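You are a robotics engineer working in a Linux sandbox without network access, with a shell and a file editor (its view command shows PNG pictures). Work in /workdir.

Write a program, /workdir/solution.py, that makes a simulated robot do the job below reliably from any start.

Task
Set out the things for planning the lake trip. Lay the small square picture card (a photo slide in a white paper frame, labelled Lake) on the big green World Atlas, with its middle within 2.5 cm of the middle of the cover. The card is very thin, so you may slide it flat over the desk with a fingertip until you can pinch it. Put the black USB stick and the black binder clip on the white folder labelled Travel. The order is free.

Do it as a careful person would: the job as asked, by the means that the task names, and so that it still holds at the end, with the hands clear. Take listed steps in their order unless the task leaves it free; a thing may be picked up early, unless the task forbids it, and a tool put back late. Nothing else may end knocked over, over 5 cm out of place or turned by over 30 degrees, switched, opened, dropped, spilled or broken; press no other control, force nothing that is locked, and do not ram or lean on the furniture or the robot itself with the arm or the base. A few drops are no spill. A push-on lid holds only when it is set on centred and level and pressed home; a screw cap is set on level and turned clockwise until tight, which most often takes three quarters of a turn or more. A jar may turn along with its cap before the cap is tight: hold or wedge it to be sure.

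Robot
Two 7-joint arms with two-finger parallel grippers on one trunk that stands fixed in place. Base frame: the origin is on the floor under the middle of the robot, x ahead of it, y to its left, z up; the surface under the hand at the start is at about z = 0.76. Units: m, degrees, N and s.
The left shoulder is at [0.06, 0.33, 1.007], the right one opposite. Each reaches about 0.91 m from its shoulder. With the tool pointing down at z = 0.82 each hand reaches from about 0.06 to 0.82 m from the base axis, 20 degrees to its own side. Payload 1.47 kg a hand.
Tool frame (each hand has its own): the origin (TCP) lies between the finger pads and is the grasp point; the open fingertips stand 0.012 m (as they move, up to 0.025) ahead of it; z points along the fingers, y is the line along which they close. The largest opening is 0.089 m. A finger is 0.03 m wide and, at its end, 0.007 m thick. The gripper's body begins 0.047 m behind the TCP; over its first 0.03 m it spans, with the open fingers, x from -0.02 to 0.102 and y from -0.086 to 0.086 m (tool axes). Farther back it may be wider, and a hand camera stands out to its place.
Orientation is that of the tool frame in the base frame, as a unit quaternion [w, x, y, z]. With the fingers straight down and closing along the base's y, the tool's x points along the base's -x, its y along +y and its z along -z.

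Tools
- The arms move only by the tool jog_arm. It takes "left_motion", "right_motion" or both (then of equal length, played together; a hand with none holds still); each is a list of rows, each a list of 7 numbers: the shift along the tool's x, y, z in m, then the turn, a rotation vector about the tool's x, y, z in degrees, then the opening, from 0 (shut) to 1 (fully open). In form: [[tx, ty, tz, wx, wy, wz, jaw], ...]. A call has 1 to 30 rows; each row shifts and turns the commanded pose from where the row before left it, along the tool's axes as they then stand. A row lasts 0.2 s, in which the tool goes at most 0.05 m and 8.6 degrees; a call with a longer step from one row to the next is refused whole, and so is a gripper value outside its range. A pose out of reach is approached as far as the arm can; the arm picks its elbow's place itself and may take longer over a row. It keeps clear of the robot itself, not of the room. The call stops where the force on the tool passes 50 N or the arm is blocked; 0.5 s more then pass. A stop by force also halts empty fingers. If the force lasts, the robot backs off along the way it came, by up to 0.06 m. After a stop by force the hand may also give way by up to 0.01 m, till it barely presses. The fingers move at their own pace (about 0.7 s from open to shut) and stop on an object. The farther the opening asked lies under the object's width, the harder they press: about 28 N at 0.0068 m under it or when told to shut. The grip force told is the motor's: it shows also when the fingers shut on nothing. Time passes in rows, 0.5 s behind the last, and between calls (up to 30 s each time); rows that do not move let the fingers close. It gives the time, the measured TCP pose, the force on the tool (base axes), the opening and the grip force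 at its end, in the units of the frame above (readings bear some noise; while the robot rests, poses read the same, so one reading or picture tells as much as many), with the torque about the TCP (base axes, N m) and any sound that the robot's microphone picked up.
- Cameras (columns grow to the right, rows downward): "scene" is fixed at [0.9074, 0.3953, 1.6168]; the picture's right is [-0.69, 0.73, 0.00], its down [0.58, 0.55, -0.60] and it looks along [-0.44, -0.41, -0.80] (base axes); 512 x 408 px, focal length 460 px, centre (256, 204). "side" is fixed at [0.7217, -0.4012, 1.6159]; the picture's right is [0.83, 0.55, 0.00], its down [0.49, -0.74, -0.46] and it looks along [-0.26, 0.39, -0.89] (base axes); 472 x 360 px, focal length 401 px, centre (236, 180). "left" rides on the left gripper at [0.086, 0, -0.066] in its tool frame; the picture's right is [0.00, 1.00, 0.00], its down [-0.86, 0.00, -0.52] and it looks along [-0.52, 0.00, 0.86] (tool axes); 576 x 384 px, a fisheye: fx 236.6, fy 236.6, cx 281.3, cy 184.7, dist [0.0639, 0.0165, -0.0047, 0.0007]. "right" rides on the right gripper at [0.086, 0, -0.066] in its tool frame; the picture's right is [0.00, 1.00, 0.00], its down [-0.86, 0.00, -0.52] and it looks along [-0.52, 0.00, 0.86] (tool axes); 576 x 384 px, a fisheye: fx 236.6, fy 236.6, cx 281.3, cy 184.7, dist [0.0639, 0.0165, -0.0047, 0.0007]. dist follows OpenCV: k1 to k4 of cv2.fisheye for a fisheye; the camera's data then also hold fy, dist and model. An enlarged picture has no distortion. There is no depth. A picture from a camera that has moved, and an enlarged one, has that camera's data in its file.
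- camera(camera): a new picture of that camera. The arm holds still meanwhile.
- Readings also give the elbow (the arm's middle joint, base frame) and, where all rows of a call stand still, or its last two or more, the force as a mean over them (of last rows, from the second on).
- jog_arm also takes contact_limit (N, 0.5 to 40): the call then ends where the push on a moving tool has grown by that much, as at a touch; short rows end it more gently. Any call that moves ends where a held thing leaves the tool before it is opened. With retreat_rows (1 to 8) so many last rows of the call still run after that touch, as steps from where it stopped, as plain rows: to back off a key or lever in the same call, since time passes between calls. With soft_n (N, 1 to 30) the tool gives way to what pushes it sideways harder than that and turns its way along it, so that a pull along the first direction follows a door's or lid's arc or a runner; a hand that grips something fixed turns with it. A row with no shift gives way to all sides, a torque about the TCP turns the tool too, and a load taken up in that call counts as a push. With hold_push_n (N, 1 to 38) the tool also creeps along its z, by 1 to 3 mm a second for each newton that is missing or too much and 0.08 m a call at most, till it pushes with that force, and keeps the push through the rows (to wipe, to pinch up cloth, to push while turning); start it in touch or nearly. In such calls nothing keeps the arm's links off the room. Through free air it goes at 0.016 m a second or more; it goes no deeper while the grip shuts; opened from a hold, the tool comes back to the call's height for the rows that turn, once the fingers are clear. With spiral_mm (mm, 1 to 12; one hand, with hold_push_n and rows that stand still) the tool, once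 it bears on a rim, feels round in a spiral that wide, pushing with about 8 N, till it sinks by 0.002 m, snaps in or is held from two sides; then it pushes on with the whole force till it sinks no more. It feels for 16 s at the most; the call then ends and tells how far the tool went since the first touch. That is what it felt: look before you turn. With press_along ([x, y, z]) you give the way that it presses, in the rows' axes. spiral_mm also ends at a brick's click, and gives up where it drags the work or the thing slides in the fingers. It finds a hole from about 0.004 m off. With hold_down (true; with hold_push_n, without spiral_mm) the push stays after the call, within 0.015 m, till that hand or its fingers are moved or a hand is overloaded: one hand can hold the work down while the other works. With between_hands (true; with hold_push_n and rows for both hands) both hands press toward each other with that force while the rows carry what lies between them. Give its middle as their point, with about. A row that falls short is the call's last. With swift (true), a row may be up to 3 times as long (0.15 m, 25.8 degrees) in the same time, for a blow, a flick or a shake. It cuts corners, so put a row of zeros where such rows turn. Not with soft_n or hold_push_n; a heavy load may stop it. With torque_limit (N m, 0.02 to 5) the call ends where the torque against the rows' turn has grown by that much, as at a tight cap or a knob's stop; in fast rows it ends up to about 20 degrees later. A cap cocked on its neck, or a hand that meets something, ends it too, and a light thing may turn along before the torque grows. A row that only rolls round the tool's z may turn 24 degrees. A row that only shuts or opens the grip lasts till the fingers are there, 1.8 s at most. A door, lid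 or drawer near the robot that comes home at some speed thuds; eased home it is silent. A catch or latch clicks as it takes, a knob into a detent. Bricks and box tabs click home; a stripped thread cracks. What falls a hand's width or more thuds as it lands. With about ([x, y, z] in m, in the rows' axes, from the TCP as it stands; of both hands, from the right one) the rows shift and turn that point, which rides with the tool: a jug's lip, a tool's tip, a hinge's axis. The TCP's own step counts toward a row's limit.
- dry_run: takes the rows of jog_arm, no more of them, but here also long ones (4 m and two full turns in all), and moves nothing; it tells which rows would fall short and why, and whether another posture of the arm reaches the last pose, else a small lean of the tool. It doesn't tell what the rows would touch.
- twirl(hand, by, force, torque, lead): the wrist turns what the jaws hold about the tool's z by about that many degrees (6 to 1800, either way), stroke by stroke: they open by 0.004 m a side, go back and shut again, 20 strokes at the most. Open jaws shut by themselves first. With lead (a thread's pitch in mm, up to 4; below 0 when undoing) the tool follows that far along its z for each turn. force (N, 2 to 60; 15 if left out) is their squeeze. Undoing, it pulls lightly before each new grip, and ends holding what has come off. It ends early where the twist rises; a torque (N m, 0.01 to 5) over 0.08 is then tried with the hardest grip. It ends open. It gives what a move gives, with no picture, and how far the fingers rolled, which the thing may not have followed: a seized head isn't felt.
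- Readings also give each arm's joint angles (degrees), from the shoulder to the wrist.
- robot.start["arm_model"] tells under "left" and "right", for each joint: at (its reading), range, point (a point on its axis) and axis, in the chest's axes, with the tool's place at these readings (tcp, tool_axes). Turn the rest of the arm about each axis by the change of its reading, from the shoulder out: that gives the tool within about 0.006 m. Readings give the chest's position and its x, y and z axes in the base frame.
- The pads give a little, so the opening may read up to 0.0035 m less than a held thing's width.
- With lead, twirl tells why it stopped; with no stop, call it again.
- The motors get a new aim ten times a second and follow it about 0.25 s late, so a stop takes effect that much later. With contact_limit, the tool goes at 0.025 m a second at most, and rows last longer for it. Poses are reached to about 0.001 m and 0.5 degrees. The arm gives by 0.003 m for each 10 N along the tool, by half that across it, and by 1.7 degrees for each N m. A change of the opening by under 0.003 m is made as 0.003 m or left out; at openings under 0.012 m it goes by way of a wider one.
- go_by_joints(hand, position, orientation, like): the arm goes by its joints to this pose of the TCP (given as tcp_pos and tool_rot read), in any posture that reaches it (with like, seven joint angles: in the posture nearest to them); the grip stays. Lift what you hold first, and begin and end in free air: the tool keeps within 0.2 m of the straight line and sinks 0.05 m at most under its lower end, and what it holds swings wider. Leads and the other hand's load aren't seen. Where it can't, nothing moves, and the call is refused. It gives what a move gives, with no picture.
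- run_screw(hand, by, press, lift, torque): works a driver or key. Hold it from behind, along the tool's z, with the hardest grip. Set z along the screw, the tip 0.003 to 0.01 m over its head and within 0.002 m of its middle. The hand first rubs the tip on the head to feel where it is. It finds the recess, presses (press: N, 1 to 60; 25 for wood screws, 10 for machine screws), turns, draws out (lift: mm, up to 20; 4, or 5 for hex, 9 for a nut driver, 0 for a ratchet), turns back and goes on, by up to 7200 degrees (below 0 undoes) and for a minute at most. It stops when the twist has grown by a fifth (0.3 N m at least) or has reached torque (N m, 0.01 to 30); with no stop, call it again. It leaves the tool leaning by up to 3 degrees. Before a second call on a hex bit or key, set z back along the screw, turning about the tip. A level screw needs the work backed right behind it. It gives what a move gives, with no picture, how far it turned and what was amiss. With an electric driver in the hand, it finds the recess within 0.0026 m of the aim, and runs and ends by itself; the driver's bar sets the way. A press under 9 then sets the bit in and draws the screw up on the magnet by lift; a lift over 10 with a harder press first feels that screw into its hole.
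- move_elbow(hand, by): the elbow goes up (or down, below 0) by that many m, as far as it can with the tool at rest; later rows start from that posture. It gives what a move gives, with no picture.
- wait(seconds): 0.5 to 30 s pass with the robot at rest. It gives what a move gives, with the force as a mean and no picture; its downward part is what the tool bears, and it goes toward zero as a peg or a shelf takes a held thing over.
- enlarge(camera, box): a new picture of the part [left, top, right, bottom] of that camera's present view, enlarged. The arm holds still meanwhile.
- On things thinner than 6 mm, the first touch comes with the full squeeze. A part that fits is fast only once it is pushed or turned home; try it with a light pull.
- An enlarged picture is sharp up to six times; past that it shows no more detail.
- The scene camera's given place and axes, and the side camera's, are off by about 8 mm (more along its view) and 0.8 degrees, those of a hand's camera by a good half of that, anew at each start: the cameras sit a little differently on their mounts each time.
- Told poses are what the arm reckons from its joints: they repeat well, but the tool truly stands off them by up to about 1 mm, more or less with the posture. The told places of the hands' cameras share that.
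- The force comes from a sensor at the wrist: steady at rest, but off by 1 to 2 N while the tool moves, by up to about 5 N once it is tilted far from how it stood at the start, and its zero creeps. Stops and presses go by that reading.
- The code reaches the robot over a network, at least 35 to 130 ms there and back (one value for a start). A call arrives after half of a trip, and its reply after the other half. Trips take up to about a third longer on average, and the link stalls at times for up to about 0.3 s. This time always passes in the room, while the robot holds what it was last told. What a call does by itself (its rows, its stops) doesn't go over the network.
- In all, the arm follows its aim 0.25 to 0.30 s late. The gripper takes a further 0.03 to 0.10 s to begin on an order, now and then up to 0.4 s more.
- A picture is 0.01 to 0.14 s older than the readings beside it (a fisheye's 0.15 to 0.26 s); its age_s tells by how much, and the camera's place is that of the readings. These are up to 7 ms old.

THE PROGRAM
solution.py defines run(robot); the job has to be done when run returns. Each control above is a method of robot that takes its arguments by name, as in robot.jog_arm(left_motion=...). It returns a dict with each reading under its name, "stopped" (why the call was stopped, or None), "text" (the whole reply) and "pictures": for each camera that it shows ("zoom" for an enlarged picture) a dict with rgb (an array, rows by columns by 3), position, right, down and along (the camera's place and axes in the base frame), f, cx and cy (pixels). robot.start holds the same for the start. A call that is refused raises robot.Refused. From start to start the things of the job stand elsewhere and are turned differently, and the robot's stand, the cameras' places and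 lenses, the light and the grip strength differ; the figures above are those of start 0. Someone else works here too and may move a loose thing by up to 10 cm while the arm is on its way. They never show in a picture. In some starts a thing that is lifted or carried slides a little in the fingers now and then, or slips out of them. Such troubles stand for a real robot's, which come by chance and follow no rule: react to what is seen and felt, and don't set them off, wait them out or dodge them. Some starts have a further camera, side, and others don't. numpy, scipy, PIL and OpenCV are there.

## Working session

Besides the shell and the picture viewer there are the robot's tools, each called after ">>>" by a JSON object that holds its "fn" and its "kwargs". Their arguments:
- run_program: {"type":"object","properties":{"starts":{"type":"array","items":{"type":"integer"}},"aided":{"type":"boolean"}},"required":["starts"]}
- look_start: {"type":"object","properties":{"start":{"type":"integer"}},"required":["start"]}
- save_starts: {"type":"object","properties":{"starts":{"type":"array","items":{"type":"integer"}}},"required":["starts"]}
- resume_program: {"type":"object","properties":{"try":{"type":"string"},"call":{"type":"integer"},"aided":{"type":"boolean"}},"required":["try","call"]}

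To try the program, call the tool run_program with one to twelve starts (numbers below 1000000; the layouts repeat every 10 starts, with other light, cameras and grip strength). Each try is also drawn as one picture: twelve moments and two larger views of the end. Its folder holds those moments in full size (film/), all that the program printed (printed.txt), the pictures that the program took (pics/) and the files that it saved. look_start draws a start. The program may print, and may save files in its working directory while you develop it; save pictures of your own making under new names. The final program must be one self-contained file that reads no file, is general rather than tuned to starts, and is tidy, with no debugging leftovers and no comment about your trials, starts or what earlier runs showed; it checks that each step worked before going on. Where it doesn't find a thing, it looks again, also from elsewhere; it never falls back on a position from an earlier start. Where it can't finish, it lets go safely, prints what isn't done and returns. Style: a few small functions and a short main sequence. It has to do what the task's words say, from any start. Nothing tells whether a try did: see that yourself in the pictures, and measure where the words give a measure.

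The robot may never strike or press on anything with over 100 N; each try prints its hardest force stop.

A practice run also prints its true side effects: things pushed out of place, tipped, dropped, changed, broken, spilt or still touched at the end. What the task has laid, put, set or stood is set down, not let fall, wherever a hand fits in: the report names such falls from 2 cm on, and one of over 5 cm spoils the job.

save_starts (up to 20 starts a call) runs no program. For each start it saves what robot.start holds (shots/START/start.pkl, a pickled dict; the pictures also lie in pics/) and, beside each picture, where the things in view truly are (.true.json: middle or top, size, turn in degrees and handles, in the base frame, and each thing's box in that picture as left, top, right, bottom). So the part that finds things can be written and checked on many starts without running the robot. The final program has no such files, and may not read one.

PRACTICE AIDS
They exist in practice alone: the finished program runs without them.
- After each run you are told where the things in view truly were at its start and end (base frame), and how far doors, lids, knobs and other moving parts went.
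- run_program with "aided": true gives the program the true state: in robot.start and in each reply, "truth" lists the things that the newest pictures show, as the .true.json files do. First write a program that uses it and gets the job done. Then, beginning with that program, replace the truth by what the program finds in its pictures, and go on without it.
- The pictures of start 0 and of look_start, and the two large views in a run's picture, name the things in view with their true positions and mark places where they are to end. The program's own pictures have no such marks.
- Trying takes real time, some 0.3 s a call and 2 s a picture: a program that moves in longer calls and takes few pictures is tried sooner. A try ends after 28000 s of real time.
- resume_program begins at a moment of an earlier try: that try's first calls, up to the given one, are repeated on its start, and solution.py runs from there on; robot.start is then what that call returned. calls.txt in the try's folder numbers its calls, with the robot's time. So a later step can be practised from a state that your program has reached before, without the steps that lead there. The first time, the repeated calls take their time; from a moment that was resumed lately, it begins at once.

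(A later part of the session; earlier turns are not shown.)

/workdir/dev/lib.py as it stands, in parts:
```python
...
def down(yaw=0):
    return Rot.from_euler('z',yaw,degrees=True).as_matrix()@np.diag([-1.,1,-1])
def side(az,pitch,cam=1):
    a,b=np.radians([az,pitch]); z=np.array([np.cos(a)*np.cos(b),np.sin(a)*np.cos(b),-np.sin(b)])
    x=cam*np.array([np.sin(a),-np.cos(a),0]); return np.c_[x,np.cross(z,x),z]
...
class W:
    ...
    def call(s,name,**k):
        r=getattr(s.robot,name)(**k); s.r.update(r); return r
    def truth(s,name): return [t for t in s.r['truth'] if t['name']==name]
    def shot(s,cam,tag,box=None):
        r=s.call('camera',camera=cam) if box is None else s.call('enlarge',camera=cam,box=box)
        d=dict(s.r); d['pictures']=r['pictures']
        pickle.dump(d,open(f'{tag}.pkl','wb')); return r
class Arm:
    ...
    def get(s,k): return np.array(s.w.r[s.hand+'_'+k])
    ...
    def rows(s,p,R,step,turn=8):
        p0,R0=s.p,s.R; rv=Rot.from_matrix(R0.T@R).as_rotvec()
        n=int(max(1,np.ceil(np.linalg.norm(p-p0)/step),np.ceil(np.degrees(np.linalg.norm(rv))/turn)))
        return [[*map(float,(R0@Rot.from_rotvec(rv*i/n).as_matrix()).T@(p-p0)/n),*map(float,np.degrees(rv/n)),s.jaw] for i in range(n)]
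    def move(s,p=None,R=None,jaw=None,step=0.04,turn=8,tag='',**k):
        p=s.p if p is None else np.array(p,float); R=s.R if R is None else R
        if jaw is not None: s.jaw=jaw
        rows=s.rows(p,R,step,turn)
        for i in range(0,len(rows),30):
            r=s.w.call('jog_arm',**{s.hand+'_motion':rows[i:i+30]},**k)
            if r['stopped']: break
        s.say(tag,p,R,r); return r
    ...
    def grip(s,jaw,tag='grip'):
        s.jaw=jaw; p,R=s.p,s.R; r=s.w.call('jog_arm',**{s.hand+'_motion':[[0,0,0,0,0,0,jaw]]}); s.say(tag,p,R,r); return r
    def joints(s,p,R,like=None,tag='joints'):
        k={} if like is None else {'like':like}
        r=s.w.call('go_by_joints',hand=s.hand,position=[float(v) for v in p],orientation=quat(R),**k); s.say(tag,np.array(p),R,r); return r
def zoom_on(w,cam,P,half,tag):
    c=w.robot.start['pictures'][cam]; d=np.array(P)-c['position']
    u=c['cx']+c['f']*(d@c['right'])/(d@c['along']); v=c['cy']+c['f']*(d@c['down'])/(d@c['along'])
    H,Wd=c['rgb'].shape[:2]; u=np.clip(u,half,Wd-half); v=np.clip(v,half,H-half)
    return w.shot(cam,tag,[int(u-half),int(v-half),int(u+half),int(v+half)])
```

>>> {"fn": "run_program", "kwargs": {"starts": [14], "aided": true}}

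```text
start 14: the program ran to its end; ended at 252 s after 213 calls; force stops 0; side effects: none; picture: runs/007_start14/film.png
truly, at the start (base frame, m): photo slide middle [0.342, 0.011, 0.761], turned 32.0 degrees; book middle [0.42, -0.22, 0.777], turned -90.0 degrees; usb stick middle [0.62, -0.373, 0.764], turned -175.0 degrees; file folder middle [0.65, 0.202, 0.798], turned 58.0 degrees; binder clip middle [0.623, -0.282, 0.768], turned -156.0 degrees; lid middle [0.64, -0.13, 0.799], turned -90.0 degrees; lid middle [0.675, -0.07, 0.844], turned -90.0 degrees; balm jar middle [0.64, -0.13, 0.781], turned -90.0 degrees; monitor middle [0.8, -0.315, 0.975], turned -88.0 degrees; stapled manual middle [0.525, -0.51, 0.763], turned -82.0 degrees; vitamin bottle middle [0.675, -0.07, 0.804], turned -90.0 degrees; stapled report middle [0.6, 0.22, 0.773], turned -70.0 degrees; letter middle [0.51, -0.545, 0.787], its own corners [[0.373, -0.468, 0.79], [0.401, -0.655, 0.77], [0.647, -0.622, 0.789], [0.618, -0.435, 0.766]], 100% lying open; file folder middle [0.61, 0.226, 0.781], turned 14.0 degrees; file folder middle [0.57, 0.25, 0.764], turned -30.0 degrees; stapled report middle [0.64, 0.22, 0.79], turned -30.0 degrees
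truly, at the end (base frame, m): photo slide middle [0.323, 0.049, 0.761], turned 31.0 degrees; book middle [0.42, -0.22, 0.777], turned -90.0 degrees; usb stick middle [0.62, -0.373, 0.764], turned -175.0 degrees; file folder middle [0.65, 0.202, 0.798], turned 58.0 degrees; binder clip middle [0.623, -0.282, 0.768], turned -156.0 degrees; file folder middle [0.57, 0.25, 0.764], turned -30.0 degrees; stapled report middle [0.6, 0.22, 0.773], turned -70.0 degrees; file folder middle [0.61, 0.226, 0.781], turned 14.0 degrees; stapled report middle [0.64, 0.22, 0.79], turned -30.0 degrees; lid middle [0.64, -0.13, 0.799], turned -90.0 degrees; balm jar middle [0.64, -0.13, 0.781], turned -90.0 degrees; vitamin bottle middle [0.675, -0.07, 0.804], turned -90.0 degrees; lid middle [0.675, -0.07, 0.844], turned -90.0 degrees; monitor middle [0.8, -0.315, 0.975], turned -88.0 degrees; stapled manual middle [0.525, -0.51, 0.763], turned -82.0 degrees; letter middle [0.51, -0.545, 0.787], its own corners [[0.373, -0.468, 0.79], [0.401, -0.655, 0.77], [0.647, -0.622, 0.789], [0.618, -0.435, 0.766]], 100% lying open
truly, parts that move: keyboard tray slides from 0 (shut) to 280 (open) mm: 0 at the start, 0 to 0 on the way, 0 at the end
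 -0.5  5. ] [0, 0, 0]
7 0.004 0 z 0.7859 0.7857 finger [ 0.3 -0.3] card [0. 0.] 0.0 rel 0.006 [-2.8  2.8 10. ] [-1.6  0.8  7.4] [0, 0, 0]
9 0.005 90 z 0.7859 0.7854 finger [43.6 -0.3] card [43. -1.] 0.0 rel 0.049 [-2.2  1.   9.3] [-3.6 -0.2  8.5] [0, 0, 0]
9 0.005 90 z 0.7857 0.7854 finger [-41.4  -0.3] card [-44.   2.] 0.0 rel 0.005 [-1.   1.7  8.6] [ 3.1 -0.3  8.2] [0, 0, 0]
9 0.005 90 z 0.7858 0.7855 finger [ 2.1 -1.5] card [ 3. -2.] 0.0 rel 0.008 [-1.4  3.8 10.3] [-3.1  0.3  7. ] [0, 0, 0]
9 0.005 90 z 0.7857 0.7857 finger [-1.4 -0.4] card [-3.  1.] 0.0 rel 0.005 [-2.5  1.2  9.5] [ 2.3 -0.1  6.4] [0, 0, 0]
9 0.005 90 z 0.7859 0.7857 finger [ 0.4 -0.4] card [1. 0.] -1.0 rel 0.006 [-2.8  2.9 10.2] [-1.5  0.5  7.2] [0, 0, 0]
7 0.003 90 z 0.7857 0.7856 finger [43.4  0.3] card [41.  1.] 0.0 rel 0.047 [-1.5  1.4  8.8] [-3.1 -0.1  6.9] [0, 0, 0]
7 0.003 90 z 0.7858 0.7857 finger [-38.7  -1.3] card [-41.   0.] 1.0 rel 0.006 [-1.8  1.1  8.2] [2.7 0.5 6.5] [0, 0, 0]
7 0.003 90 z 0.7857 0.7856 finger [ 1.7 -1.5] card [ 2. -2.] 0.0 rel 0.008 [-2.4  2.5  7.8] [-3.4  2.2  8.4] [0, 0, 0]
7 0.003 90 z 0.7859 0.7854 finger [-2.4  0.5] card [-2.  1.] 0.0 rel 0.006 [-2.3  2.4  7.7] [0.9 0.4 5.2] [0, 0, 0]
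7 0.003 90 z 0.7857 0.7855 finger [0. 0.] card [0. 0.] 0.0 rel 0.006 [-2.3  2.5  7.9] [-1.5  0.9  6.9] [0, 0, 0]
7 0.004 60 z 0.7857 0.7854 finger [44.3 -2.4] card [43. -3.] -1.0 rel 0.049 [-3.  3. 10.] [-2.6  0.1  5.8] [0, 0, 0]
7 0.004 60 z 0.7858 0.7853 finger [-41.6   2.4] card [-43.   3.] 0.0 rel 0.006 [-2.7  2.7  8.5] [3.3 0.6 8.1] [0, 0, 0]
7 0.004 60 z 0.7857 0.7855 finger [ 1.5 -0.3] card [3. 0.] 0.0 rel 0.009 [-2.5  2.6  8.8] [-3.6 -0.1  7. ] [0, 0, 0]
7 0.004 60 z 0.7858 0.7856 finger [-2.2 -0.8] card [-2. -1.] 0.0 rel 0.007 [-3.1  3.1  9.4] [1.9 1.3 5.6] [0, 0, 0]
7 0.004 60 z 0.7858 0.7856 finger [-0.4  0.5] card [-1.  1.] 0.0 rel 0.006 [-2.7  3.5  9.4] [ 1.  -0.5  4.2] [0, 0, 0]
7 0.004 90 z 0.786 0.7857 finger [42.5 -1.9] card [43. -1.] 0.0 rel 0.049 [-1.9  2.2  8.6] [-2.6 -0.4  5.5] [0, 0, 0]
7 0.004 90 z 0.7857 0.7856 finger [-41.5   0.2] card [-43.   0.] -1.0 rel 0.006 [-3.2  3.1  9. ] [2.6 1.  7.4] [0, 0, 0]
7 0.004 90 z 0.7858 0.7856 finger [ 2.5 -0.3] card [3. 0.] 0.0 rel 0.009 [-3.   3.3  9.5] [-2.8  0.4  6.9] [0, 0, 0]
7 0.004 90 z 0.7857 0.7856 finger [-0.9  0.4] card [-1.  1.] 0.0 rel 0.008 [-2.5  2.7  7.5] [1.4 0.4 5.1] [0, 0, 0]
7 0.004 90 z 0.7857 0.7856 finger [-0.3 -1. ] card [ 0. -1.] 0.0 rel 0.008 [-2.5  2.3  7.6] [1.3 1.2 5.7] [0, 0, 0]
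```

```bash
cd /workdir; cat $(ls -d runs/*| tail -1)/printed.txt | cut -c1-220 | head -12
```

```text
7 0.004 90 z 0.7857 0.7855 finger [23.9 35.9] card [24. 38.] 0.0 rel 0.051 [-1.7  1.7  8. ] [-1.2 -2.4  6.2] [0, 0, 0]
7 0.004 90 z 0.7858 0.7854 finger [-44.1  -0.2] card [-45.   1.] 0.0 rel 0.006 [-1.9  1.8  7.4] [ 3.  -0.3  6.7] [0, 0, 0]
7 0.004 90 z 0.7858 0.7857 finger [ 2.5 -0.2] card [2. 0.] 0.0 rel 0.008 [-1.2  0.5  7.1] [-3.  -0.2  7.3] [0, 0, 0]
7 0.004 90 z 0.7857 0.7858 finger [-1.3 -0.9] card [-2. -1.] 0.0 rel 0.006 [-1.8  2.1  8. ] [ 2.  -0.1  4.9] [0, 0, 0]
7 0.004 90 z 0.7858 0.7857 finger [ 0.5 -0.1] card [1. 0.] 0.0 rel 0.007 [-2.5  2.1  9.2] [-2.1 -2.2  5.9] [0, 0, 0]
7 0.004 0 z 0.7857 0.7857 finger [41.7  0.3] card [41.  1.] 1.0 rel 0.048 [-2.6  2.7  9.6] [-2.  -0.7  5.3] [0, 0, 0]
7 0.004 0 z 0.7858 0.7856 finger [-41.1  -0.2] card [-42.   1.] 0.0 rel 0.006 [-2.1  0.8  8.2] [ 2.5 -0.1  6.9] [0, 0, 0]
7 0.004 0 z 0.7857 0.7856 finger [ 1.6 -1.4] card [ 2. -2.] 0.0 rel 0.008 [-2.   1.7  7.1] [-2.1  1.6  7.3] [0, 0, 0]
7 0.004 0 z 0.7859 0.7856 finger [-1.7  0.3] card [-2.  1.] 0.0 rel 0.006 [-2.   2.   8.5] [ 1.9 -0.5  5. ] [0, 0, 0]
7 0.004 0 z 0.7859 0.7857 finger [ 0.3 -0.3] card [0. 0.] 0.0 rel 0.006 [-2.8  2.8 10. ] [-1.6  0.8  7.4] [0, 0, 0]
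9 0.005 90 z 0.7859 0.7854 finger [43.6 -0.3] card [43. -1.] 0.0 rel 0.049 [-2.2  1.   9.3] [-3.6 -0.2  8.5] [0, 0, 0]
9 0.005 90 z 0.7857 0.7854 finger [-41.4  -0.3] card [-44.   2.] 0.0 rel 0.005 [-1.   1.7  8.6] [ 3.1 -0.3  8.2] [0, 0, 0]
```

```bash
cd /workdir; tail -3 runs/005_start4/calls.txt; cat > dev/e6.py <<'E'
def run(robot):
    w=W(robot); L=Arm(w,'left'); Rr=Arm(w,'right')
    edge=0.315
    def dry(tag,*poses):
        p0,R0=L.p,L.R; rows=[]
        for p,R in poses:
            p=np.array(p); rows.append([*map(float,R0.T@(p-p0)),*map(float,np.degrees(Rot.from_matrix(R0.T@R).as_rotvec())),L.jaw]); p0,R0=p,R
        r=robot.dry_run(left_motion=rows); print('DRY',tag,{k:v for k,v in r.items() if k!='pictures'})
    L.joints([edge+.04,0.03,0.87],side(-65,20),like=[25,10,-7,160,120,70,100])
    for y in (0.0,0.05):
      for az in(-55,-60,-65):
        dry((y,az),([edge-.035,y+.06,0.83],side(az,0)),([edge-.035,y+.06,0.7606],side(az,0)),([edge-.0285,y,0.7606],side(az,0)))
    L.move([edge-.035,0.11,0.83],side(-60,0),tag='a')
    L.move([edge-.035,0.11,0.7606],side(-60,0),tag='b',contact_limit=5)
    L.move([edge-.0285,0.057,0.7606],side(-60,0),tag='c',contact_limit=5)
    zoom_on(w,'scene',L.p,120,'z1'); zoom_on(w,'side',L.p,120,'z2')
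    L.grip(0); P=L.p
    L.move(P+[0,0,0.015],tag='lift')
    L.move(P+[0.04,0,0.05],side(-75,30),tag='pitch')
    L.move(P+[0.08,0,0.11],side(-120,45),tag='pitch')
    for az in(-105,-120,-135):
        dry(az,([0.42,-0.22,0.87],side(az,55)),([0.47,-0.22,0.84],side(az,55)))
    L.move([0.39,-0.20,0.87],side(-120,55),tag='carry')
    L.move([0.44,-0.20,0.87],side(-120,55),tag='carry')
    zoom_on(w,'scene',L.p,120,'z3')
E
cat dev/lib.py dev/e6.py > solution.py
```

```text
21 22.2 s jog_arm
22 22.3 s camera
23 23.3 s jog_arm
```

>>> {"fn": "resume_program", "kwargs": {"try": "005_start4", "call": 23, "aided": true}}

```text
start 4: the program crashed; ended at 34 s after 10 calls; force stops 1, the hardest at 50 N; side effects: none; picture: runs/008_start4/film.png
truly, at the start (base frame, m): photo slide middle [0.342, 0.011, 0.761], turned 32.0 degrees; book middle [0.42, -0.22, 0.777], turned -90.0 degrees; usb stick middle [0.62, -0.373, 0.764], turned -175.0 degrees; file folder middle [0.65, 0.202, 0.798], turned 58.0 degrees; binder clip middle [0.623, -0.282, 0.768], turned -156.0 degrees; lid middle [0.675, -0.07, 0.844], turned -90.0 degrees; stapled report middle [0.6, 0.22, 0.773], turned -70.0 degrees; file folder middle [0.61, 0.226, 0.781], turned 14.0 degrees; file folder middle [0.57, 0.25, 0.764], turned -30.0 degrees; lid middle [0.64, -0.13, 0.799], turned -90.0 degrees; stapled report middle [0.64, 0.22, 0.79], turned -30.0 degrees; monitor middle [0.8, -0.315, 0.975], turned -88.0 degrees; vitamin bottle middle [0.675, -0.07, 0.804], turned -90.0 degrees; letter middle [0.51, -0.545, 0.787], its own corners [[0.373, -0.468, 0.79], [0.401, -0.655, 0.77], [0.647, -0.622, 0.789], [0.618, -0.435, 0.766]], 100% lying open; stapled manual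 middle [0.525, -0.51, 0.763], turned -82.0 degrees; balm jar middle [0.64, -0.13, 0.781], turned -90.0 degrees
truly, at the end (base frame, m): photo slide middle [0.326, 0.049, 0.761], turned 30.0 degrees; book middle [0.42, -0.22, 0.777], turned -90.0 degrees; usb stick middle [0.62, -0.373, 0.764], turned -175.0 degrees; file folder middle [0.65, 0.202, 0.798], turned 58.0 degrees; binder clip middle [0.623, -0.282, 0.768], turned -156.0 degrees; letter middle [0.51, -0.545, 0.787], its own corners [[0.373, -0.468, 0.79], [0.401, -0.655, 0.77], [0.647, -0.622, 0.789], [0.618, -0.435, 0.766]], 100% lying open; stapled manual middle [0.525, -0.51, 0.763], turned -82.0 degrees; file folder middle [0.57, 0.25, 0.764], turned -30.0 degrees; monitor middle [0.8, -0.315, 0.975], turned -88.0 degrees; stapled report middle [0.6, 0.22, 0.773], turned -70.0 degrees; file folder middle [0.61, 0.226, 0.781], turned 14.0 degrees; lid middle [0.64, -0.13, 0.799], turned -90.0 degrees; stapled report middle [0.64, 0.22, 0.79], turned -30.0 degrees; balm jar middle [0.64, -0.13, 0.781], turned -90.0 degrees; keyboard middle [0.545, -0.625, 0.778], turned -52.0 degrees; lid middle [0.675, -0.07, 0.844], turned -90.0 degrees
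0.655, 0.77], [0.647, -0.622, 0.789], [0.618, -0.435, 0.766]], 'lies_open': 1.0}, {'name': 'stapled report', 'centre': [0.6, 0.22, 0.773], 'size': [0.216, 0.279, 0.008], 'yaw': -70.0, 'tilt': 0, 'foot_top_z': [0.769, 0.777]}, {'name': 'file folder', 'centre': [0.57, 0.25, 0.764], 'size': [0.298, 0.232, 0.009], 'yaw': -30.0, 'tilt': 0, 'foot_top_z': [0.76, 0.769]}, {'name': 'stapled manual', 'centre': [0.525, -0.51, 0.763], 'size': [0.2, 0.25, 0.006], 'yaw': -82.0, 'tilt': 0, 'foot_top_z': [0.76, 0.766]}, {'name': 'file folder', 'centre': [0.61, 0.226, 0.781], 'size': [0.298, 0.232, 0.009], 'yaw': 14.0, 'tilt': 0, 'foot_top_z': [0.777, 0.786]}, {'name': 'lid', 'centre': [0.64, -0.13, 0.799], 'size': [0.038, 0.038, 0.014], 'yaw': -90.0, 'tilt': 0, 'foot_top_z': [0.792, 0.806]}, {'name': 'lid', 'centre': [0.675, -0.07, 0.844], 'size': [0.044, 0.044, 0.014], 'yaw': -90.0, 'tilt': 0, 'foot_top_z': [0.837, 0.851]}, {'name': 'balm jar', 'centre': [0.64, -0.13, 0.781], 'size': [0.04, 0.04, 0.043], 'yaw': -90.0, 'tilt': 0, 'foot_top_z': [0.76, 0.803]}, {'name': 'monitor', 'centre': [0.8, -0.315, 0.975], 'size': [0.51, 0.2, 0.43], 'yaw': -88.0, 'tilt': 0, 'foot_top_z': [0.76, 1.19]}, {'name': 'vitamin bottle', 'centre': [0.675, -0.07, 0.804], 'size': [0.048, 0.048, 0.088], 'yaw': -90.0, 'tilt': 0, 'foot_top_z': [0.76, 0.848]}, {'name': 'stapled report', 'centre': [0.64, 0.22, 0.79], 'size': [0.216, 0.279, 0.008], 'yaw': -30.0, 'tilt': 0, 'foot_top_z': [0.786, 0.794]}]}
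a t=30.5 left p=[0.3038 0.0855 0.8428] err=[ 23.8 -24.5  12.8] rot=6.4 F=[-0.7  2.1  0.5] w=0.0269 g=0.0 q=[ 19.   7.  -5. 178. 133.  87.  87.] stop=None
b t=31.3 left p=[0.3038 0.0855 0.8426] err=[ 23.8 -24.5  82. ] rot=6.4 F=[-1.   2.3  0.2] w=0.0269 g=0.1 q=[ 19.   7.  -5. 178. 133.  87.  87.] stop=None
c t=34.0 left p=[0.2939 0.0681 0.7949] err=[ 7.4 11.1 34.3] rot=2.9 F=[-0.9  2.1  0.6] w=0.0269 g=0.1 q=[ 23.  32.  -4. 171. 138. 106.  76.] stop=None
Traceback (most recent call last):
  File "solution.py", line 67, in run
    zoom_on(w,'scene',L.p,120,'z1'); zoom_on(w,'side',L.p,120,'z2')
    ~~~~~~~^^^^^^^^^^^^^^^^^^^^^^^^
  File "solution.py", line 48, in zoom_on
    c=w.robot.start['pictures'][cam]; d=np.array(P)-c['position']
      ~~~~~~~~~~~~~~~~~~~~~~~~~^^^^^
KeyError: 'scene'
```

```bash
cd /workdir; cat $(ls -d runs/*| tail -1)/printed.txt | cut -c1-520 | head -8
```

```text
joints t=28.9 left p=[0.3544 0.0301 0.8697] err=[-0.6  0.1 -0.3] rot=0.1 F=[-0.7  1.6  0.4] w=0.0269 g=0.0 q=[ 28.  -8.   5. 164. 140.  51. 107.] stop=None
DRY (0.0, -55) {'stopped': None, 'text': "left hand would fall short: row 2, 3 (row 2: the arm would meet the robot's body; short by 0.069 m and 1.0 degrees; no clear posture reaches the last pose from here; it does with the tool turned by [0.0, 0.0, -15.0] degrees about the base axes)", 'left hand would fall short': "row 2, 3 (row 2: the arm would meet the robot's body; short by 0.069 m and 1.0 degrees; no clear posture reaches the last pose from here; it does with the tool turned by [0.0, 0.0, -15.0] degrees abou
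DRY (0.0, -60) {'stopped': None, 'text': "left hand would fall short: row 1, 2, 3 (row 1: the arm would meet the robot's body; short by 0.006 m and 1.0 degrees; no clear posture reaches the last pose from here; it does with the tool turned by [0.0, 0.0, -15.0] degrees about the base axes)", 'left hand would fall short': "row 1, 2, 3 (row 1: the arm would meet the robot's body; short by 0.006 m and 1.0 degrees; no clear posture reaches the last pose from here; it does with the tool turned by [0.0, 0.0, -15.0] degree
DRY (0.0, -65) {'stopped': None, 'text': "left hand would fall short: row 2, 3 (row 2: the arm would meet the robot's body; short by 0.033 m and 0.0 degrees; no clear posture reaches the last pose from here; it does with the tool turned by [0.0, 0.0, -15.0] degrees about the base axes)", 'left hand would fall short': "row 2, 3 (row 2: the arm would meet the robot's body; short by 0.033 m and 0.0 degrees; no clear posture reaches the last pose from here; it does with the tool turned by [0.0, 0.0, -15.0] degrees abou
DRY (0.05, -55) {'stopped': None, 'text': "left hand would fall short: row 1, 2, 3 (row 1: the arm would meet the robot's body; short by 0.039 m and 7.0 degrees; no clear posture reaches the last pose from here; it does with the tool turned by [0.0, 0.0, -15.0] degrees about the base axes)", 'left hand would fall short': "row 1, 2, 3 (row 1: the arm would meet the robot's body; short by 0.039 m and 7.0 degrees; no clear posture reaches the last pose from here; it does with the tool turned by [0.0, 0.0, -15.0] degre
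DRY (0.05, -60) {'stopped': None, 'text': "left hand would fall short: row 1, 2, 3 (row 1: the arm would meet the robot's body; short by 0.036 m and 6.0 degrees; no clear posture reaches the last pose from here; it does with the tool turned by [0.0, 0.0, -15.0] degrees about the base axes)", 'left hand would fall short': "row 1, 2, 3 (row 1: the arm would meet the robot's body; short by 0.036 m and 6.0 degrees; no clear posture reaches the last pose from here; it does with the tool turned by [0.0, 0.0, -15.0] degre
DRY (0.05, -65) {'stopped': None, 'text': "left hand would fall short: row 2, 3 (row 2: the arm would meet the robot's body; short by 0.058 m and 0.0 degrees; no clear posture reaches the last pose from here; it does with the tool turned by [0.0, 0.0, -15.0] degrees about the base axes)", 'left hand would fall short': "row 2, 3 (row 2: the arm would meet the robot's body; short by 0.058 m and 0.0 degrees; no clear posture reaches the last pose from here; it does with the tool turned by [0.0, 0.0, -15.0] degrees abo
a t=30.5 left p=[0.3038 0.0855 0.8428] err=[ 23.8 -24.5  12.8] rot=6.4 F=[-0.7  2.1  0.5] w=0.0269 g=0.0 q=[ 19.   7.  -5. 178. 133.  87.  87.] stop=None
```

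```bash
cd /workdir; cat > dev/e7.py <<'E'
def run(robot):
    import re
    w=W(robot); L=Arm(w,'left'); Rr=Arm(w,'right')
    edge=0.315
    def dry(tag,*poses):
        p0,R0=L.p,L.R; rows=[]
        for p,R in poses:
            p=np.array(p); rows.append([*map(float,R0.T@(p-p0)),*map(float,np.degrees(Rot.from_matrix(R0.T@R).as_rotvec())),L.jaw]); p0,R0=p,R
        r=robot.dry_run(left_motion=rows); t=r['text']
        print('DRY',tag,t[28:135] if 'short' in t and 'would fall' in t else 'OK '+t[:40])
    for y in (0.0,0.05,0.12):
      for az in(-60,-70,-80):
       for pitch in(0,8,15,22):
        a=np.radians(az); x=edge-0.003-0.025*np.cos(a)-0.015*abs(np.sin(a)); z=0.7606+0.045*np.sin(np.radians(pitch))
        S=side(az,pitch)
        dry((y,az,pitch),([x+.02,y+.03,0.84],side(az,25)),([x-.004,y+.045,z],S),([x,y,z],S))
E
cat dev/lib.py dev/e7.py > solution.py; cat runs/008_start4/calls.txt | tail -12
```

```text
22 22.3 s camera
23 23.3 s jog_arm
24 28.9 s go_by_joints
25 28.9 s dry_run
26 29.0 s dry_run
27 29.1 s dry_run
28 29.1 s dry_run
29 29.2 s dry_run
30 29.2 s dry_run
31 30.5 s jog_arm
32 31.3 s jog_arm
33 34.0 s jog_arm
```

>>> {"fn": "resume_program", "kwargs": {"try": "008_start4", "call": 24}}

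```text
start 4: the program ran to its end; ended at 31 s after 36 calls; force stops 0; side effects: none; picture: runs/009_start4/film.png
truly, at the start (base frame, m): photo slide middle [0.342, 0.011, 0.761], turned 32.0 degrees; book middle [0.42, -0.22, 0.777], turned -90.0 degrees; usb stick middle [0.62, -0.373, 0.764], turned -175.0 degrees; file folder middle [0.65, 0.202, 0.798], turned 58.0 degrees; binder clip middle [0.623, -0.282, 0.768], turned -156.0 degrees; lid middle [0.675, -0.07, 0.844], turned -90.0 degrees; stapled report middle [0.6, 0.22, 0.773], turned -70.0 degrees; file folder middle [0.61, 0.226, 0.781], turned 14.0 degrees; file folder middle [0.57, 0.25, 0.764], turned -30.0 degrees; lid middle [0.64, -0.13, 0.799], turned -90.0 degrees; stapled report middle [0.64, 0.22, 0.79], turned -30.0 degrees; monitor middle [0.8, -0.315, 0.975], turned -88.0 degrees; vitamin bottle middle [0.675, -0.07, 0.804], turned -90.0 degrees; letter middle [0.51, -0.545, 0.787], its own corners [[0.373, -0.468, 0.79], [0.401, -0.655, 0.77], [0.647, -0.622, 0.789], [0.618, -0.435, 0.766]], 100% lying open; stapled manual middle [0.525, -0.51, 0.763], turned -82.0 degrees; balm jar middle [0.64, -0.13, 0.781], turned -90.0 degrees
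truly, at the end (base frame, m): photo slide middle [0.326, 0.049, 0.761], turned 30.0 degrees; book middle [0.42, -0.22, 0.777], turned -90.0 degrees; usb stick middle [0.62, -0.373, 0.764], turned -175.0 degrees; file folder middle [0.65, 0.202, 0.798], turned 58.0 degrees; binder clip middle [0.623, -0.282, 0.768], turned -156.0 degrees; letter middle [0.51, -0.545, 0.787], its own corners [[0.373, -0.468, 0.79], [0.401, -0.655, 0.77], [0.647, -0.622, 0.789], [0.618, -0.435, 0.766]], 100% lying open; stapled report middle [0.6, 0.22, 0.773], turned -70.0 degrees; file folder middle [0.57, 0.25, 0.764], turned -30.0 degrees; stapled manual middle [0.525, -0.51, 0.763], turned -82.0 degrees; file folder middle [0.61, 0.226, 0.781], turned 14.0 degrees; lid middle [0.64, -0.13, 0.799], turned -90.0 degrees; lid middle [0.675, -0.07, 0.844], turned -90.0 degrees; balm jar middle [0.64, -0.13, 0.781], turned -90.0 degrees; monitor middle [0.8, -0.315, 0.975], turned -88.0 degrees; vitamin bottle middle [0.675, -0.07, 0.804], turned -90.0 degrees; stapled report middle [0.64, 0.22, 0.79], turned -30.0 degrees
DRY (0.0, -60, 0) row 2, 3 (row 2: the arm would meet the robot's body; short by 0.009 m and 3.0 degrees; no clear posture re
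DRY (0.0, -60, 8) OK every row is in reach
DRY (0.0, -60, 15) OK every row is in reach
DRY (0.0, -60, 22) OK every row is in reach
DRY (0.0, -70, 0) OK every row is in reach
DRY (0.0, -70, 8) OK every row is in reach
DRY (0.0, -70, 15) OK every row is in reach
DRY (0.0, -70, 22) OK every row is in reach
DRY (0.0, -80, 0) OK every row is in reach
DRY (0.0, -80, 8) OK every row is in reach
DRY (0.0, -80, 15) OK every row is in reach
DRY (0.0, -80, 22) OK every row is in reach
DRY (0.05, -60, 0) row 2, 3 (row 2: the arm would meet the robot's body; short by 0.036 m and 10.0 degrees; no clear posture r
DRY (0.05, -60, 8) row 2 (row 2: the arm would meet the robot's body; short by 0.022 m and 5.0 degrees; another posture of the
DRY (0.05, -60, 15) row 2 (row 2: the arm would meet the robot's body; short by 0.015 m and 2.0 degrees; another posture of the
DRY (0.05, -60, 22) OK every row is in reach
DRY (0.05, -70, 0) OK every row is in reach
DRY (0.05, -70, 8) OK every row is in reach
DRY (0.05, -70, 15) OK every row is in reach
DRY (0.05, -70, 22) OK every row is in reach
DRY (0.05, -80, 0) OK every row is in reach
DRY (0.05, -80, 8) OK every row is in reach
DRY (0.05, -80, 15) OK every row is in reach
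DRY (0.05, -80, 22) OK every row is in reach
DRY (0.12, -60, 0) row 2, 3 (row 2: the arm would meet the robot's body; short by 0.027 m and 8.0 degrees; no clear posture re
DRY (0.12, -60, 8) row 2, 3 (row 2: the arm would meet the robot's body; short by 0.007 m and 2.0 degrees; no clear posture re
DRY (0.12, -60, 15) row 3 (row 3: the arm would meet the robot's body; short by 0.038 m and 0.0 degrees; no clear posture reach
DRY (0.12, -60, 22) row 3 (row 3: the arm would meet the robot's body; short by 0.028 m and 0.0 degrees; no clear posture reach
DRY (0.12, -70, 0) row 3 (row 3: the arm would meet the robot's body; short by 0.037 m and 0.0 degrees; another posture of the
DRY (0.12, -70, 8) OK every row is in reach
DRY (0.12, -70, 15) OK every row is in reach
DRY (0.12, -70, 22) OK every row is in reach
DRY (0.12, -80, 0) OK every row is in reach
DRY (0.12, -80, 8) OK every row is in reach
DRY (0.12, -80, 15) OK every row is in reach
DRY (0.12, -80, 22) OK every row is in reach
```

```bash
cd /workdir; cat $(ls -d runs/*| tail -1)/printed.txt | cut -c1-120
```

```text
DRY (0.0, -60, 0) row 2, 3 (row 2: the arm would meet the robot's body; short by 0.009 m and 3.0 degrees; no clear postu
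DRY (0.0, -60, 8) OK every row is in reach
DRY (0.0, -60, 15) OK every row is in reach
DRY (0.0, -60, 22) OK every row is in reach
DRY (0.0, -70, 0) OK every row is in reach
DRY (0.0, -70, 8) OK every row is in reach
DRY (0.0, -70, 15) OK every row is in reach
DRY (0.0, -70, 22) OK every row is in reach
DRY (0.0, -80, 0) OK every row is in reach
DRY (0.0, -80, 8) OK every row is in reach
DRY (0.0, -80, 15) OK every row is in reach
DRY (0.0, -80, 22) OK every row is in reach
DRY (0.05, -60, 0) row 2, 3 (row 2: the arm would meet the robot's body; short by 0.036 m and 10.0 degrees; no clear pos
DRY (0.05, -60, 8) row 2 (row 2: the arm would meet the robot's body; short by 0.022 m and 5.0 degrees; another posture 
DRY (0.05, -60, 15) row 2 (row 2: the arm would meet the robot's body; short by 0.015 m and 2.0 degrees; another posture
DRY (0.05, -60, 22) OK every row is in reach
DRY (0.05, -70, 0) OK every row is in reach
DRY (0.05, -70, 8) OK every row is in reach
DRY (0.05, -70, 15) OK every row is in reach
DRY (0.05, -70, 22) OK every row is in reach
DRY (0.05, -80, 0) OK every row is in reach
DRY (0.05, -80, 8) OK every row is in reach
DRY (0.05, -80, 15) OK every row is in reach
DRY (0.05, -80, 22) OK every row is in reach
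DRY (0.12, -60, 0) row 2, 3 (row 2: the arm would meet the robot's body; short by 0.027 m and 8.0 degrees; no clear post
DRY (0.12, -60, 8) row 2, 3 (row 2: the arm would meet the robot's body; short by 0.007 m and 2.0 degrees; no clear post
DRY (0.12, -60, 15) row 3 (row 3: the arm would meet the robot's body; short by 0.038 m and 0.0 degrees; no clear postur
DRY (0.12, -60, 22) row 3 (row 3: the arm would meet the robot's body; short by 0.028 m and 0.0 degrees; no clear postur
DRY (0.12, -70, 0) row 3 (row 3: the arm would meet the robot's body; short by 0.037 m and 0.0 degrees; another posture 
DRY (0.12, -70, 8) OK every row is in reach
DRY (0.12, -70, 15) OK every row is in reach
DRY (0.12, -70, 22) OK every row is in reach
DRY (0.12, -80, 0) OK every row is in reach
DRY (0.12, -80, 8) OK every row is in reach
DRY (0.12, -80, 15) OK every row is in reach
DRY (0.12, -80, 22) OK every row is in reach
```

```bash
cd /workdir; cat >> dev/lib.py <<'E'
def project(c,P):
    d=np.asarray(P,float)-c['position']; x,y,z=d@c['right'],d@c['down'],d@c['along']
    if c.get('model')=='fisheye':
        r=np.hypot(x,y)+1e-9; t=np.arctan2(r,z); k=c['dist']
        s=t*(1+k[0]*t**2+k[1]*t**4+k[2]*t**6+k[3]*t**8)/r
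    else: s=1/np.maximum(z,1e-6)
    return np.stack([c['cx']+c['f']*s*x,c['cy']+c['f']*s*y],-1)
def near_shot(w,arm,P,half,tag,wide=False):
    w.call('wait',seconds=0.5)
    c=dict(w.robot.start['pictures'][arm.hand]); s=w.robot.start
    q=s[arm.hand+'_tool_rot']; R0=Rot.from_quat(q[1:]+q[:1]).as_matrix(); M=arm.R@R0.T
    c['position']=arm.p+M@(c['position']-s[arm.hand+'_tcp_pos'])
    for k in('right','down','along'): c[k]=M@c[k]
    a=np.linspace(0,6.28,12); uv=project(c,np.array(P)+half*np.c_[np.cos(a),np.sin(a),0*a])
    lo=np.maximum(uv.min(0),0); hi=np.minimum(uv.max(0),[576,384])
    if wide: w.shot(arm.hand,tag+'_w')
    return w.shot(arm.hand,tag,[int(v) for v in(*lo,*hi)])
E
cat > dev/e8.py <<'E'
def run(robot):
    w=W(robot); L=Arm(w,'left'); Rr=Arm(w,'right')
    def T(n): 
        t=w.truth(n); return (np.array(t[0]['centre']),t[0]['yaw']) if t else None
    def still(a,tag): w.call('wait',seconds=0.5); w.shot(a.hand,tag)
    bp=T('book')[0]; edge=bp[0]-.105
    L.move([0.42,0.30,1.03],down(0))
    Rr.move([0.45,-0.2,1.05],down(0)); still(Rr,'R1')
    Rr.move([0.62,-0.27,0.98],down(0)); still(Rr,'R2')
    def close(a,name,tag):
        p,ya=T(name)
        a.move([p[0],p[1],0.93],down(0)); a.move([p[0],p[1],0.89],down(0),contact_limit=5); near_shot(w,a,p,0.08,tag+'_hi',True)
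        p,ya=T(name)
        g=((ya if name=='usb stick' else ya+90)+90)%180-90
        if a.hand=='right': g=max(g,-20)
        if a.hand=='left': g=max(g,-20)
        a.move([p[0],p[1],0.89],down(g),jaw=0.6); a.move([p[0],p[1],0.84],down(g),contact_limit=5); near_shot(w,a,p,0.06,tag+'_lo')
        a.move([p[0],p[1],0.93],down(g),jaw=1)
    close(Rr,'usb stick','usb')
    far=T('binder clip')[0][1]>0
    if not far: close(Rr,'binder clip','clip')
    Rr.move([0.42,-0.35,1.03],down(0))
    L.move([0.62,0.22,1.05],down(0)); still(L,'L2')
    L.move([0.52,0.07,1.03],down(0)); still(L,'L1')
    if far: close(L,'binder clip','clip')
    cp=T('photo slide')[0]
    for i,(yaw,h,back) in enumerate([(0,0.13,0.05),(75,0.13,0.03),(35,0.22,0.0)]):
        R=down(yaw); L.move(cp+[0,0,h]-R[:,0]*back,R); near_shot(w,L,cp,0.055,f'cal{i}')
    L.move([edge+0.12,bp[1]+.25,0.9],down(0)); near_shot(w,L,[edge,bp[1]+.25,0.76],0.09,'edge',True)
E
cat dev/lib.py dev/e8.py > solution.py
```

```text
(no output)
```

>>> {"fn": "run_program", "kwargs": {"starts": [20,21,22,23,24,25,26,27,28,29], "aided": true}}

```text
start 20: the program ran to its end; ended at 51 s after 47 calls; force stops 0; side effects: none; picture: runs/010_start20/film.png
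truly, at the start (base frame, m): photo slide middle [0.481, 0.04, 0.761], turned -89.0 degrees; book middle [0.47, -0.17, 0.777], turned -90.0 degrees; usb stick middle [0.66, -0.258, 0.764], turned -61.0 degrees; file folder middle [0.7, 0.252, 0.798], turned 58.0 degrees; binder clip middle [0.684, -0.181, 0.768], turned -128.0 degrees; lid middle [0.725, -0.02, 0.844], turned -90.0 degrees; stapled report middle [0.65, 0.27, 0.773], turned -70.0 degrees; file folder middle [0.66, 0.276, 0.781], turned 14.0 degrees; vitamin bottle middle [0.725, -0.02, 0.804], turned -90.0 degrees; stapled report middle [0.69, 0.27, 0.79], turned -30.0 degrees; file folder middle [0.62, 0.3, 0.764], turned -30.0 degrees; lid middle [0.69, -0.08, 0.799], turned -90.0 degrees; balm jar middle [0.69, -0.08, 0.781], turned -90.0 degrees; lid middle [0.82, 0.04, 0.879], turned -90.0 degrees; ink bottle middle [0.82, 0.04, 0.821], turned -90.0 degrees; letter middle [0.56, -0.495, 0.787], its own corners [[0.423, -0.418, 0.79], [0.451, -0.605, 0.77], [0.697, -0.572, 0.789], [0.668, -0.385, 0.766]], 100% lying open
truly, at the end (base frame, m): photo slide middle [0.481, 0.04, 0.761], turned -89.0 degrees; book middle [0.47, -0.17, 0.777], turned -90.0 degrees; usb stick middle [0.66, -0.258, 0.764], turned -61.0 degrees; file folder middle [0.7, 0.252, 0.798], turned 58.0 degrees; binder clip middle [0.684, -0.181, 0.768], turned -128.0 degrees; lid middle [0.725, -0.02, 0.844], turned -90.0 degrees; lid middle [0.69, -0.08, 0.799], turned -90.0 degrees; vitamin bottle middle [0.725, -0.02, 0.804], turned -90.0 degrees; stapled report middle [0.65, 0.27, 0.773], turned -70.0 degrees; balm jar middle [0.69, -0.08, 0.781], turned -90.0 degrees; file folder middle [0.66, 0.276, 0.781],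 turned 14.0 degrees; file folder middle [0.62, 0.3, 0.764], turned -30.0 degrees; stapled report middle [0.69, 0.27, 0.79], turned -30.0 degrees; letter middle [0.56, -0.495, 0.787], its own corners [[0.423, -0.418, 0.79], [0.451, -0.605, 0.77], [0.697, -0.572, 0.789], [0.668, -0.385, 0.766]], 100% lying open; stapled manual middle [0.575, -0.46, 0.763], turned -82.0 degrees; lid middle [0.82, 0.04, 0.879], turned -90.0 degrees
truly, parts that move: monitor power key slides from 0 (shut) to 3 (open) mm: -0 at the start, -0 to -0 on the way, -0 at the end; keyboard enter key slides from 0 (shut) to 3 (open) mm: -0 at the start, -0 to -0 on the way, -0 at the end
=[ 0.1 -0.6 -1.1] rot=0.4 F=[-0.4  0.2  0.3] w=0.0889 g=0.0 q=[ 141.  -53. -111.   86.  -50.   76. -145.] stop=None
 t=12.9 right p=[ 0.6605 -0.2585  0.8905] err=[ 0.5 -0.5  0.5] rot=0.2 F=[-0.3 -0.4  0.5] w=0.0528 g=0.0 q=[ 142.  -50. -114.   86.  -47.   74. -127.] stop=None
 t=15.6 right p=[ 0.6589 -0.2578  0.8398] err=[-1.1  0.2 -0.2] rot=0.2 F=[-0.3  0.1  0.2] w=0.0528 g=0.0 q=[ 142.  -54. -116.   90.  -51.   69. -125.] stop=None
 t=17.9 right p=[ 0.6609 -0.2579  0.9304] err=[0.9 0.1 0.4] rot=0.4 F=[-0.4 -0.3  0.4] w=0.0889 g=0.0 q=[ 143.  -48. -113.   82.  -44.   79. -129.] stop=None
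 t=19.9 right p=[ 0.6847 -0.1815  0.9295] err=[ 0.7 -0.5 -0.5] rot=0.3 F=[-0.4  0.1  0.3] w=0.0889 g=0.2 q=[ 157.  -55. -113.   69.  -49.   85. -144.] stop=None
 t=22.9 right p=[ 0.6836 -0.1804  0.8901] err=[-0.4  0.6  0.1] rot=0.3 F=[-0.3 -0.2  0.2] w=0.0889 g=0.1 q=[ 156.  -57. -114.   73.  -51.   80. -142.] stop=None
 t=25.4 right p=[ 0.6841 -0.1808  0.8896] err=[ 0.1  0.2 -0.4] rot=0.1 F=[0.1 0.  0. ] w=0.0528 g=0.0 q=[ 157.  -55. -118.   74.  -48.   78. -123.] stop=None
 t=28.0 right p=[ 0.6842 -0.1814  0.8397] err=[ 0.2 -0.4 -0.3] rot=0.1 F=[-0.3 -0.1  0.3] w=0.0528 g=0.1 q=[ 156.  -58. -119.   77.  -51.   73. -122.] stop=None
 t=30.4 right p=[ 0.6834 -0.1807  0.9297] err=[-0.6  0.3 -0.3] rot=0.2 F=[ 0.3 -0.5  0.5] w=0.0889 g=0.0 q=[ 157.  -54. -115.   70.  -48.   84. -124.] stop=None
 t=32.9 right p=[ 0.4199 -0.3496  1.0291] err=[-0.1  0.4 -0.9] rot=0.5 F=[-0.9  0.   0.4] w=0.0889 g=0.0 q=[  74.  -51.  -53.  126.  -39.   90. -146.] stop=None
 t=34.7 left p=[0.6198 0.2203 1.0505] err=[-0.2  0.3  0.5] rot=0.2 F=[ 0.2 -0.4 -0.1] w=0.0889 g=0.1 q=[   8.   19.    4.   79.   -1.   82. -168.] stop=None
 t=37.5 left p=[0.5205 0.0694 1.0309] err=[ 0.5 -0.6  0.9] rot=0.2 F=[0.6 0.3 0. ] w=0.0889 g=0.0 q=[  19.   10.   12.   94.   -2.   76. -149.] stop=None
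 t=40.2 left p=[0.5306 0.0402 0.8902] err=[-0.4  0.2 -0.8] rot=0.2 F=[ 0.  -0.3  0. ] w=0.0889 g=0.1 q=[  21.   20.   12.  104.   -5.   56. -145.] stop=None
 t=44.1 left p=[0.4887 0.0689 0.8906] err=[-0.0646 -0.0778 -0.4   ] rot=0.2 F=[ 0.1  0.  -0.4] w=0.0889 g=0.0 q=[ 26.  11.   5. 117.  -1.  52. -73.] stop=None
 t=47.0 left p=[0.4808 0.0396 0.9819] err=[-0.2 -0.4  0.9] rot=0.2 F=[ 0.2 -0.3 -0.3] w=0.0889 g=0.0 q=[  25.    7.   10.  106.   -1.   67. -109.] stop=None
 t=50.0 left p=[0.4848 0.0802 0.8996] err=[-0.2  0.2 -0.4] rot=0.4 F=[ 0.4 -0.2  0. ] w=0.0889 g=0.0 q=[  20.    9.   10.  118.   -2.   54. -148.] stop=None

start 21: the program ran to its end; ended at 52 s after 47 calls; force stops 0; side effects: none; picture: runs/010_start21/film.png
truly, at the start (base frame, m): photo slide middle [0.34, 0.181, 0.761], turned -105.0 degrees; book middle [0.42, -0.17, 0.777], turned -90.0 degrees; usb stick middle [0.624, -0.292, 0.764], turned 82.0 degrees; file folder middle [0.65, 0.252, 0.798], turned 58.0 degrees; binder clip middle [0.616, -0.155, 0.768], turned -29.0 degrees; stapled manual middle [0.525, -0.46, 0.763], turned -82.0 degrees; letter middle [0.51, -0.495, 0.787], its own corners [[0.373, -0.418, 0.79], [0.401, -0.605, 0.77], [0.647, -0.572, 0.789], [0.618, -0.385, 0.766]], 100% lying open; monitor middle [0.8, -0.265, 0.975], turned -88.0 degrees; lid middle [0.64, -0.08, 0.799], turned -90.0 degrees; stapled report middle [0.6, 0.27, 0.773], turned -70.0 degrees; file folder middle [0.61, 0.276, 0.781], turned 14.0 degrees; file folder middle [0.57, 0.3, 0.764], turned -30.0 degrees; stapled report middle [0.64, 0.27, 0.79], turned -30.0 degrees; keyboard middle [0.545, -0.575, 0.778], turned -52.0 degrees; balm jar middle [0.64, -0.08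, 0.781], turned -90.0 degrees; lid middle [0.675, -0.02, 0.844], turned -90.0 degrees
truly, at the end (base frame, m): photo slide middle [0.34, 0.181, 0.761], turned -105.0 degrees; book middle [0.42, -0.17, 0.777], turned -90.0 degrees; usb stick middle [0.624, -0.292, 0.764], turned 82.0 degrees; file folder middle [0.65, 0.252, 0.798], turned 58.0 degrees; binder clip middle [0.616, -0.155, 0.768], turned -29.0 degrees; lid middle [0.675, -0.02, 0.844], turned -90.0 degrees; lid middle [0.64, -0.08, 0.799], turned -90.0 degrees; vitamin bottle middle [0.675, -0.02, 0.804], turned -90.0 degrees; stapled report middle [0.6, 0.27, 0.773], turned -70.0 degrees; balm jar middle [0.64, -0.08, 0.781], turned -90.0 degrees; file folder middle [0.61, 0.276, 0.781], turned 14.0 degrees; file folder middle [0.57, 0.3, 0.764], turned -30.0 degrees; letter middle [0.51, -0.495, 0.787], its own corners [[0.373, -0.418, 0.79], [0.401, -0.605, 0.77], [0.647, -0.572, 0.789], [0.618, -0.385, 0.766]], 100% lying open; stapled report middle [0.64, 0.27, 0.79], turned -30.0 degrees; stapled manual middle [0.525, -0.46, 0.763], turned -82.0 degrees; lid middle [0.77, 0.04, 0.879], turned -90.0 degrees
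truly, parts that move: computer eject key slides from 0 (shut) to 3 (open) mm: -0 at the start, -0 to -0 on the way, -0 at the end; monitor power key slides from 0 (shut) to 3 (open) mm: -0 at the start, -0 to -0 on the way, -0 at the end; keyboard enter key slides from 0 (shut) to 3 (open) mm: -0 at the start, -0 to -0 on the way, -0 at the end
 -0.1 -0.5] rot=0.3 F=[-0.1  0.   0.1] w=0.0888 g=0.2 q=[   1.   22.    4.  101.   -2.   57. -175.] stop=None
 t=14.5 right p=[ 0.6234 -0.2907  0.8891] err=[-0.6  1.3 -0.9] rot=41.5 F=[-0.1 -0.5  0.1] w=0.0528 g=0.0 q=[ -48.   95.  113.   95.  -93.  114. -175.] stop=None
 t=16.1 right p=[ 0.6229 -0.2922  0.888 ] err=[-1.1 -0.2 48. ] rot=41.0 F=[-0.1  0.  -0.1] w=0.0528 g=0.0 q=[ -49.   92.  110.   95.  -90.  110. -176.] stop=None
 t=18.1 right p=[ 0.622  -0.2916  0.8894] err=[ -2.    0.4 -40.6] rot=41.0 F=[0.  0.1 0.1] w=0.0888 g=0.2 q=[ -49.   92.  110.   95.  -90.  110. -176.] stop=None
 t=19.9 right p=[ 0.6163 -0.1555  0.9294] err=[ 0.3 -0.5 -0.6] rot=0.4 F=[ 0.3 -0.4 -0.1] w=0.0888 g=0.0 q=[ -32.   86.  111.   87.  -87.  111. -123.] stop=None
 t=22.1 right p=[ 0.6155 -0.1542  0.8899] err=[-0.5  0.8 -0.1] rot=0.4 F=[-0.3 -0.3  0. ] w=0.0888 g=0.0 q=[ -33.   89.  108.   90.  -90.  108. -123.] stop=None
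 t=25.7 right p=[ 0.6154 -0.1543  0.8906] err=[-0.6  0.7  0.6] rot=8.9 F=[-0.2 -0.2  0.1] w=0.0528 g=0.1 q=[ -33.   89.  109.   90.  -89.  109. -175.] stop=None
 t=26.5 right p=[ 0.6154 -0.1544  0.8878] err=[-0.6  0.6 47.8] rot=9.1 F=[-0.5  0.1  0.1] w=0.0528 g=0.0 q=[ -32.   92.  110.   90.  -91.  110. -175.] stop=None
 t=28.6 right p=[ 0.6153 -0.1545  0.8878] err=[ -0.7   0.5 -42.2] rot=8.7 F=[-0.5  0.   0. ] w=0.0888 g=0.1 q=[ -32.   91.  110.   90.  -91.  110. -175.] stop=None
 t=30.8 right p=[ 0.4195 -0.3503  1.0299] err=[-0.5 -0.3 -0.1] rot=0.2 F=[0.  0.1 0.6] w=0.0888 g=0.1 q=[ -71.   90.  135.  121.  -64.  127. -121.] stop=None
 t=33.4 left p=[0.6193 0.2204 1.0511] err=[-0.7  0.4  1.1] rot=0.2 F=[0.  0.2 0.2] w=0.0888 g=0.1 q=[  31.   20.  -25.   79.    8.   83. -174.] stop=None
 t=37.0 left p=[0.5201 0.07   1.0294] err=[ 0.1  0.  -0.6] rot=0.2 F=[-0.2 -0.1  0.2] w=0.0888 g=0.0 q=[  44.   10.  -16.   95.    3.   76. -153.] stop=None
 t=40.0 left p=[0.3895 0.1817 0.8904] err=[-0.5  0.7 -0.6] rot=0.4 F=[0.  0.3 0.1] w=0.0888 g=0.0 q=[  46.  -16.  -21.  146.   -8.   49. -150.] stop=None
 t=43.9 left p=[0.3476 0.2092 0.8906] err=[-0.1646 -0.7778 -0.4   ] rot=0.5 F=[-0.2 -0.1 -0.2] w=0.0888 g=0.1 q=[ 31. -26.  -8. 155.  -5.  51. -78.] stop=None
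 t=47.2 left p=[0.34   0.1819 0.9808] err=[ 0.   0.9 -0.2] rot=0.4 F=[ 0.  -0.2  0. ] w=0.0888 g=0.1 q=[  41.  -32.  -12.  143.   -7.   68. -111.] stop=None
 t=50.8 left p=[0.4346 0.0799 0.9018] err=[-0.4 -0.1  1.8] rot=0.3 F=[-0.2  0.   0.1] w=0.0888 g=0.1 q=[  50.    1.  -16.  128.    0.   51. -146.] stop=None

start 22: the program ran to its end; ended at 55 s after 47 calls; force stops 0; side effects: none; picture: runs/010_start22/film.png
truly, at the start (base frame, m): photo slide middle [0.496, 0.021, 0.761], turned 60.0 degrees; book middle [0.42, -0.22, 0.777], turned -90.0 degrees; usb stick middle [0.617, -0.356, 0.764], turned 153.0 degrees; file folder middle [0.65, 0.202, 0.798], turned 58.0 degrees; binder clip middle [0.608, -0.253, 0.768], turned -23.0 degrees; lid middle [0.675, -0.07, 0.844], turned -90.0 degrees; vitamin bottle middle [0.675, -0.07, 0.804], turned -90.0 degrees; lid middle [0.64, -0.13, 0.799], turned -90.0 degrees; stapled report middle [0.6, 0.22, 0.773], turned -70.0 degrees; file folder middle [0.61, 0.226, 0.781], turned 14.0 degrees; stapled report middle [0.64, 0.22, 0.79], turned -30.0 degrees; balm jar middle [0.64, -0.13, 0.781], turned -90.0 degrees; file folder middle [0.57, 0.25, 0.764], turned -30.0 degrees; lid middle [0.77, -0.01, 0.879], turned -90.0 degrees; letter middle [0.51, -0.545, 0.787], its own corners [[0.373, -0.468, 0.79], [0.401, -0.655, 0.77], [0.647, -0.622, 0.789], [0.618, -0.435, 0.766]], 100% lying open; stapled manual middle [0.525, -0.51, 0.763], turned -82.0 degrees
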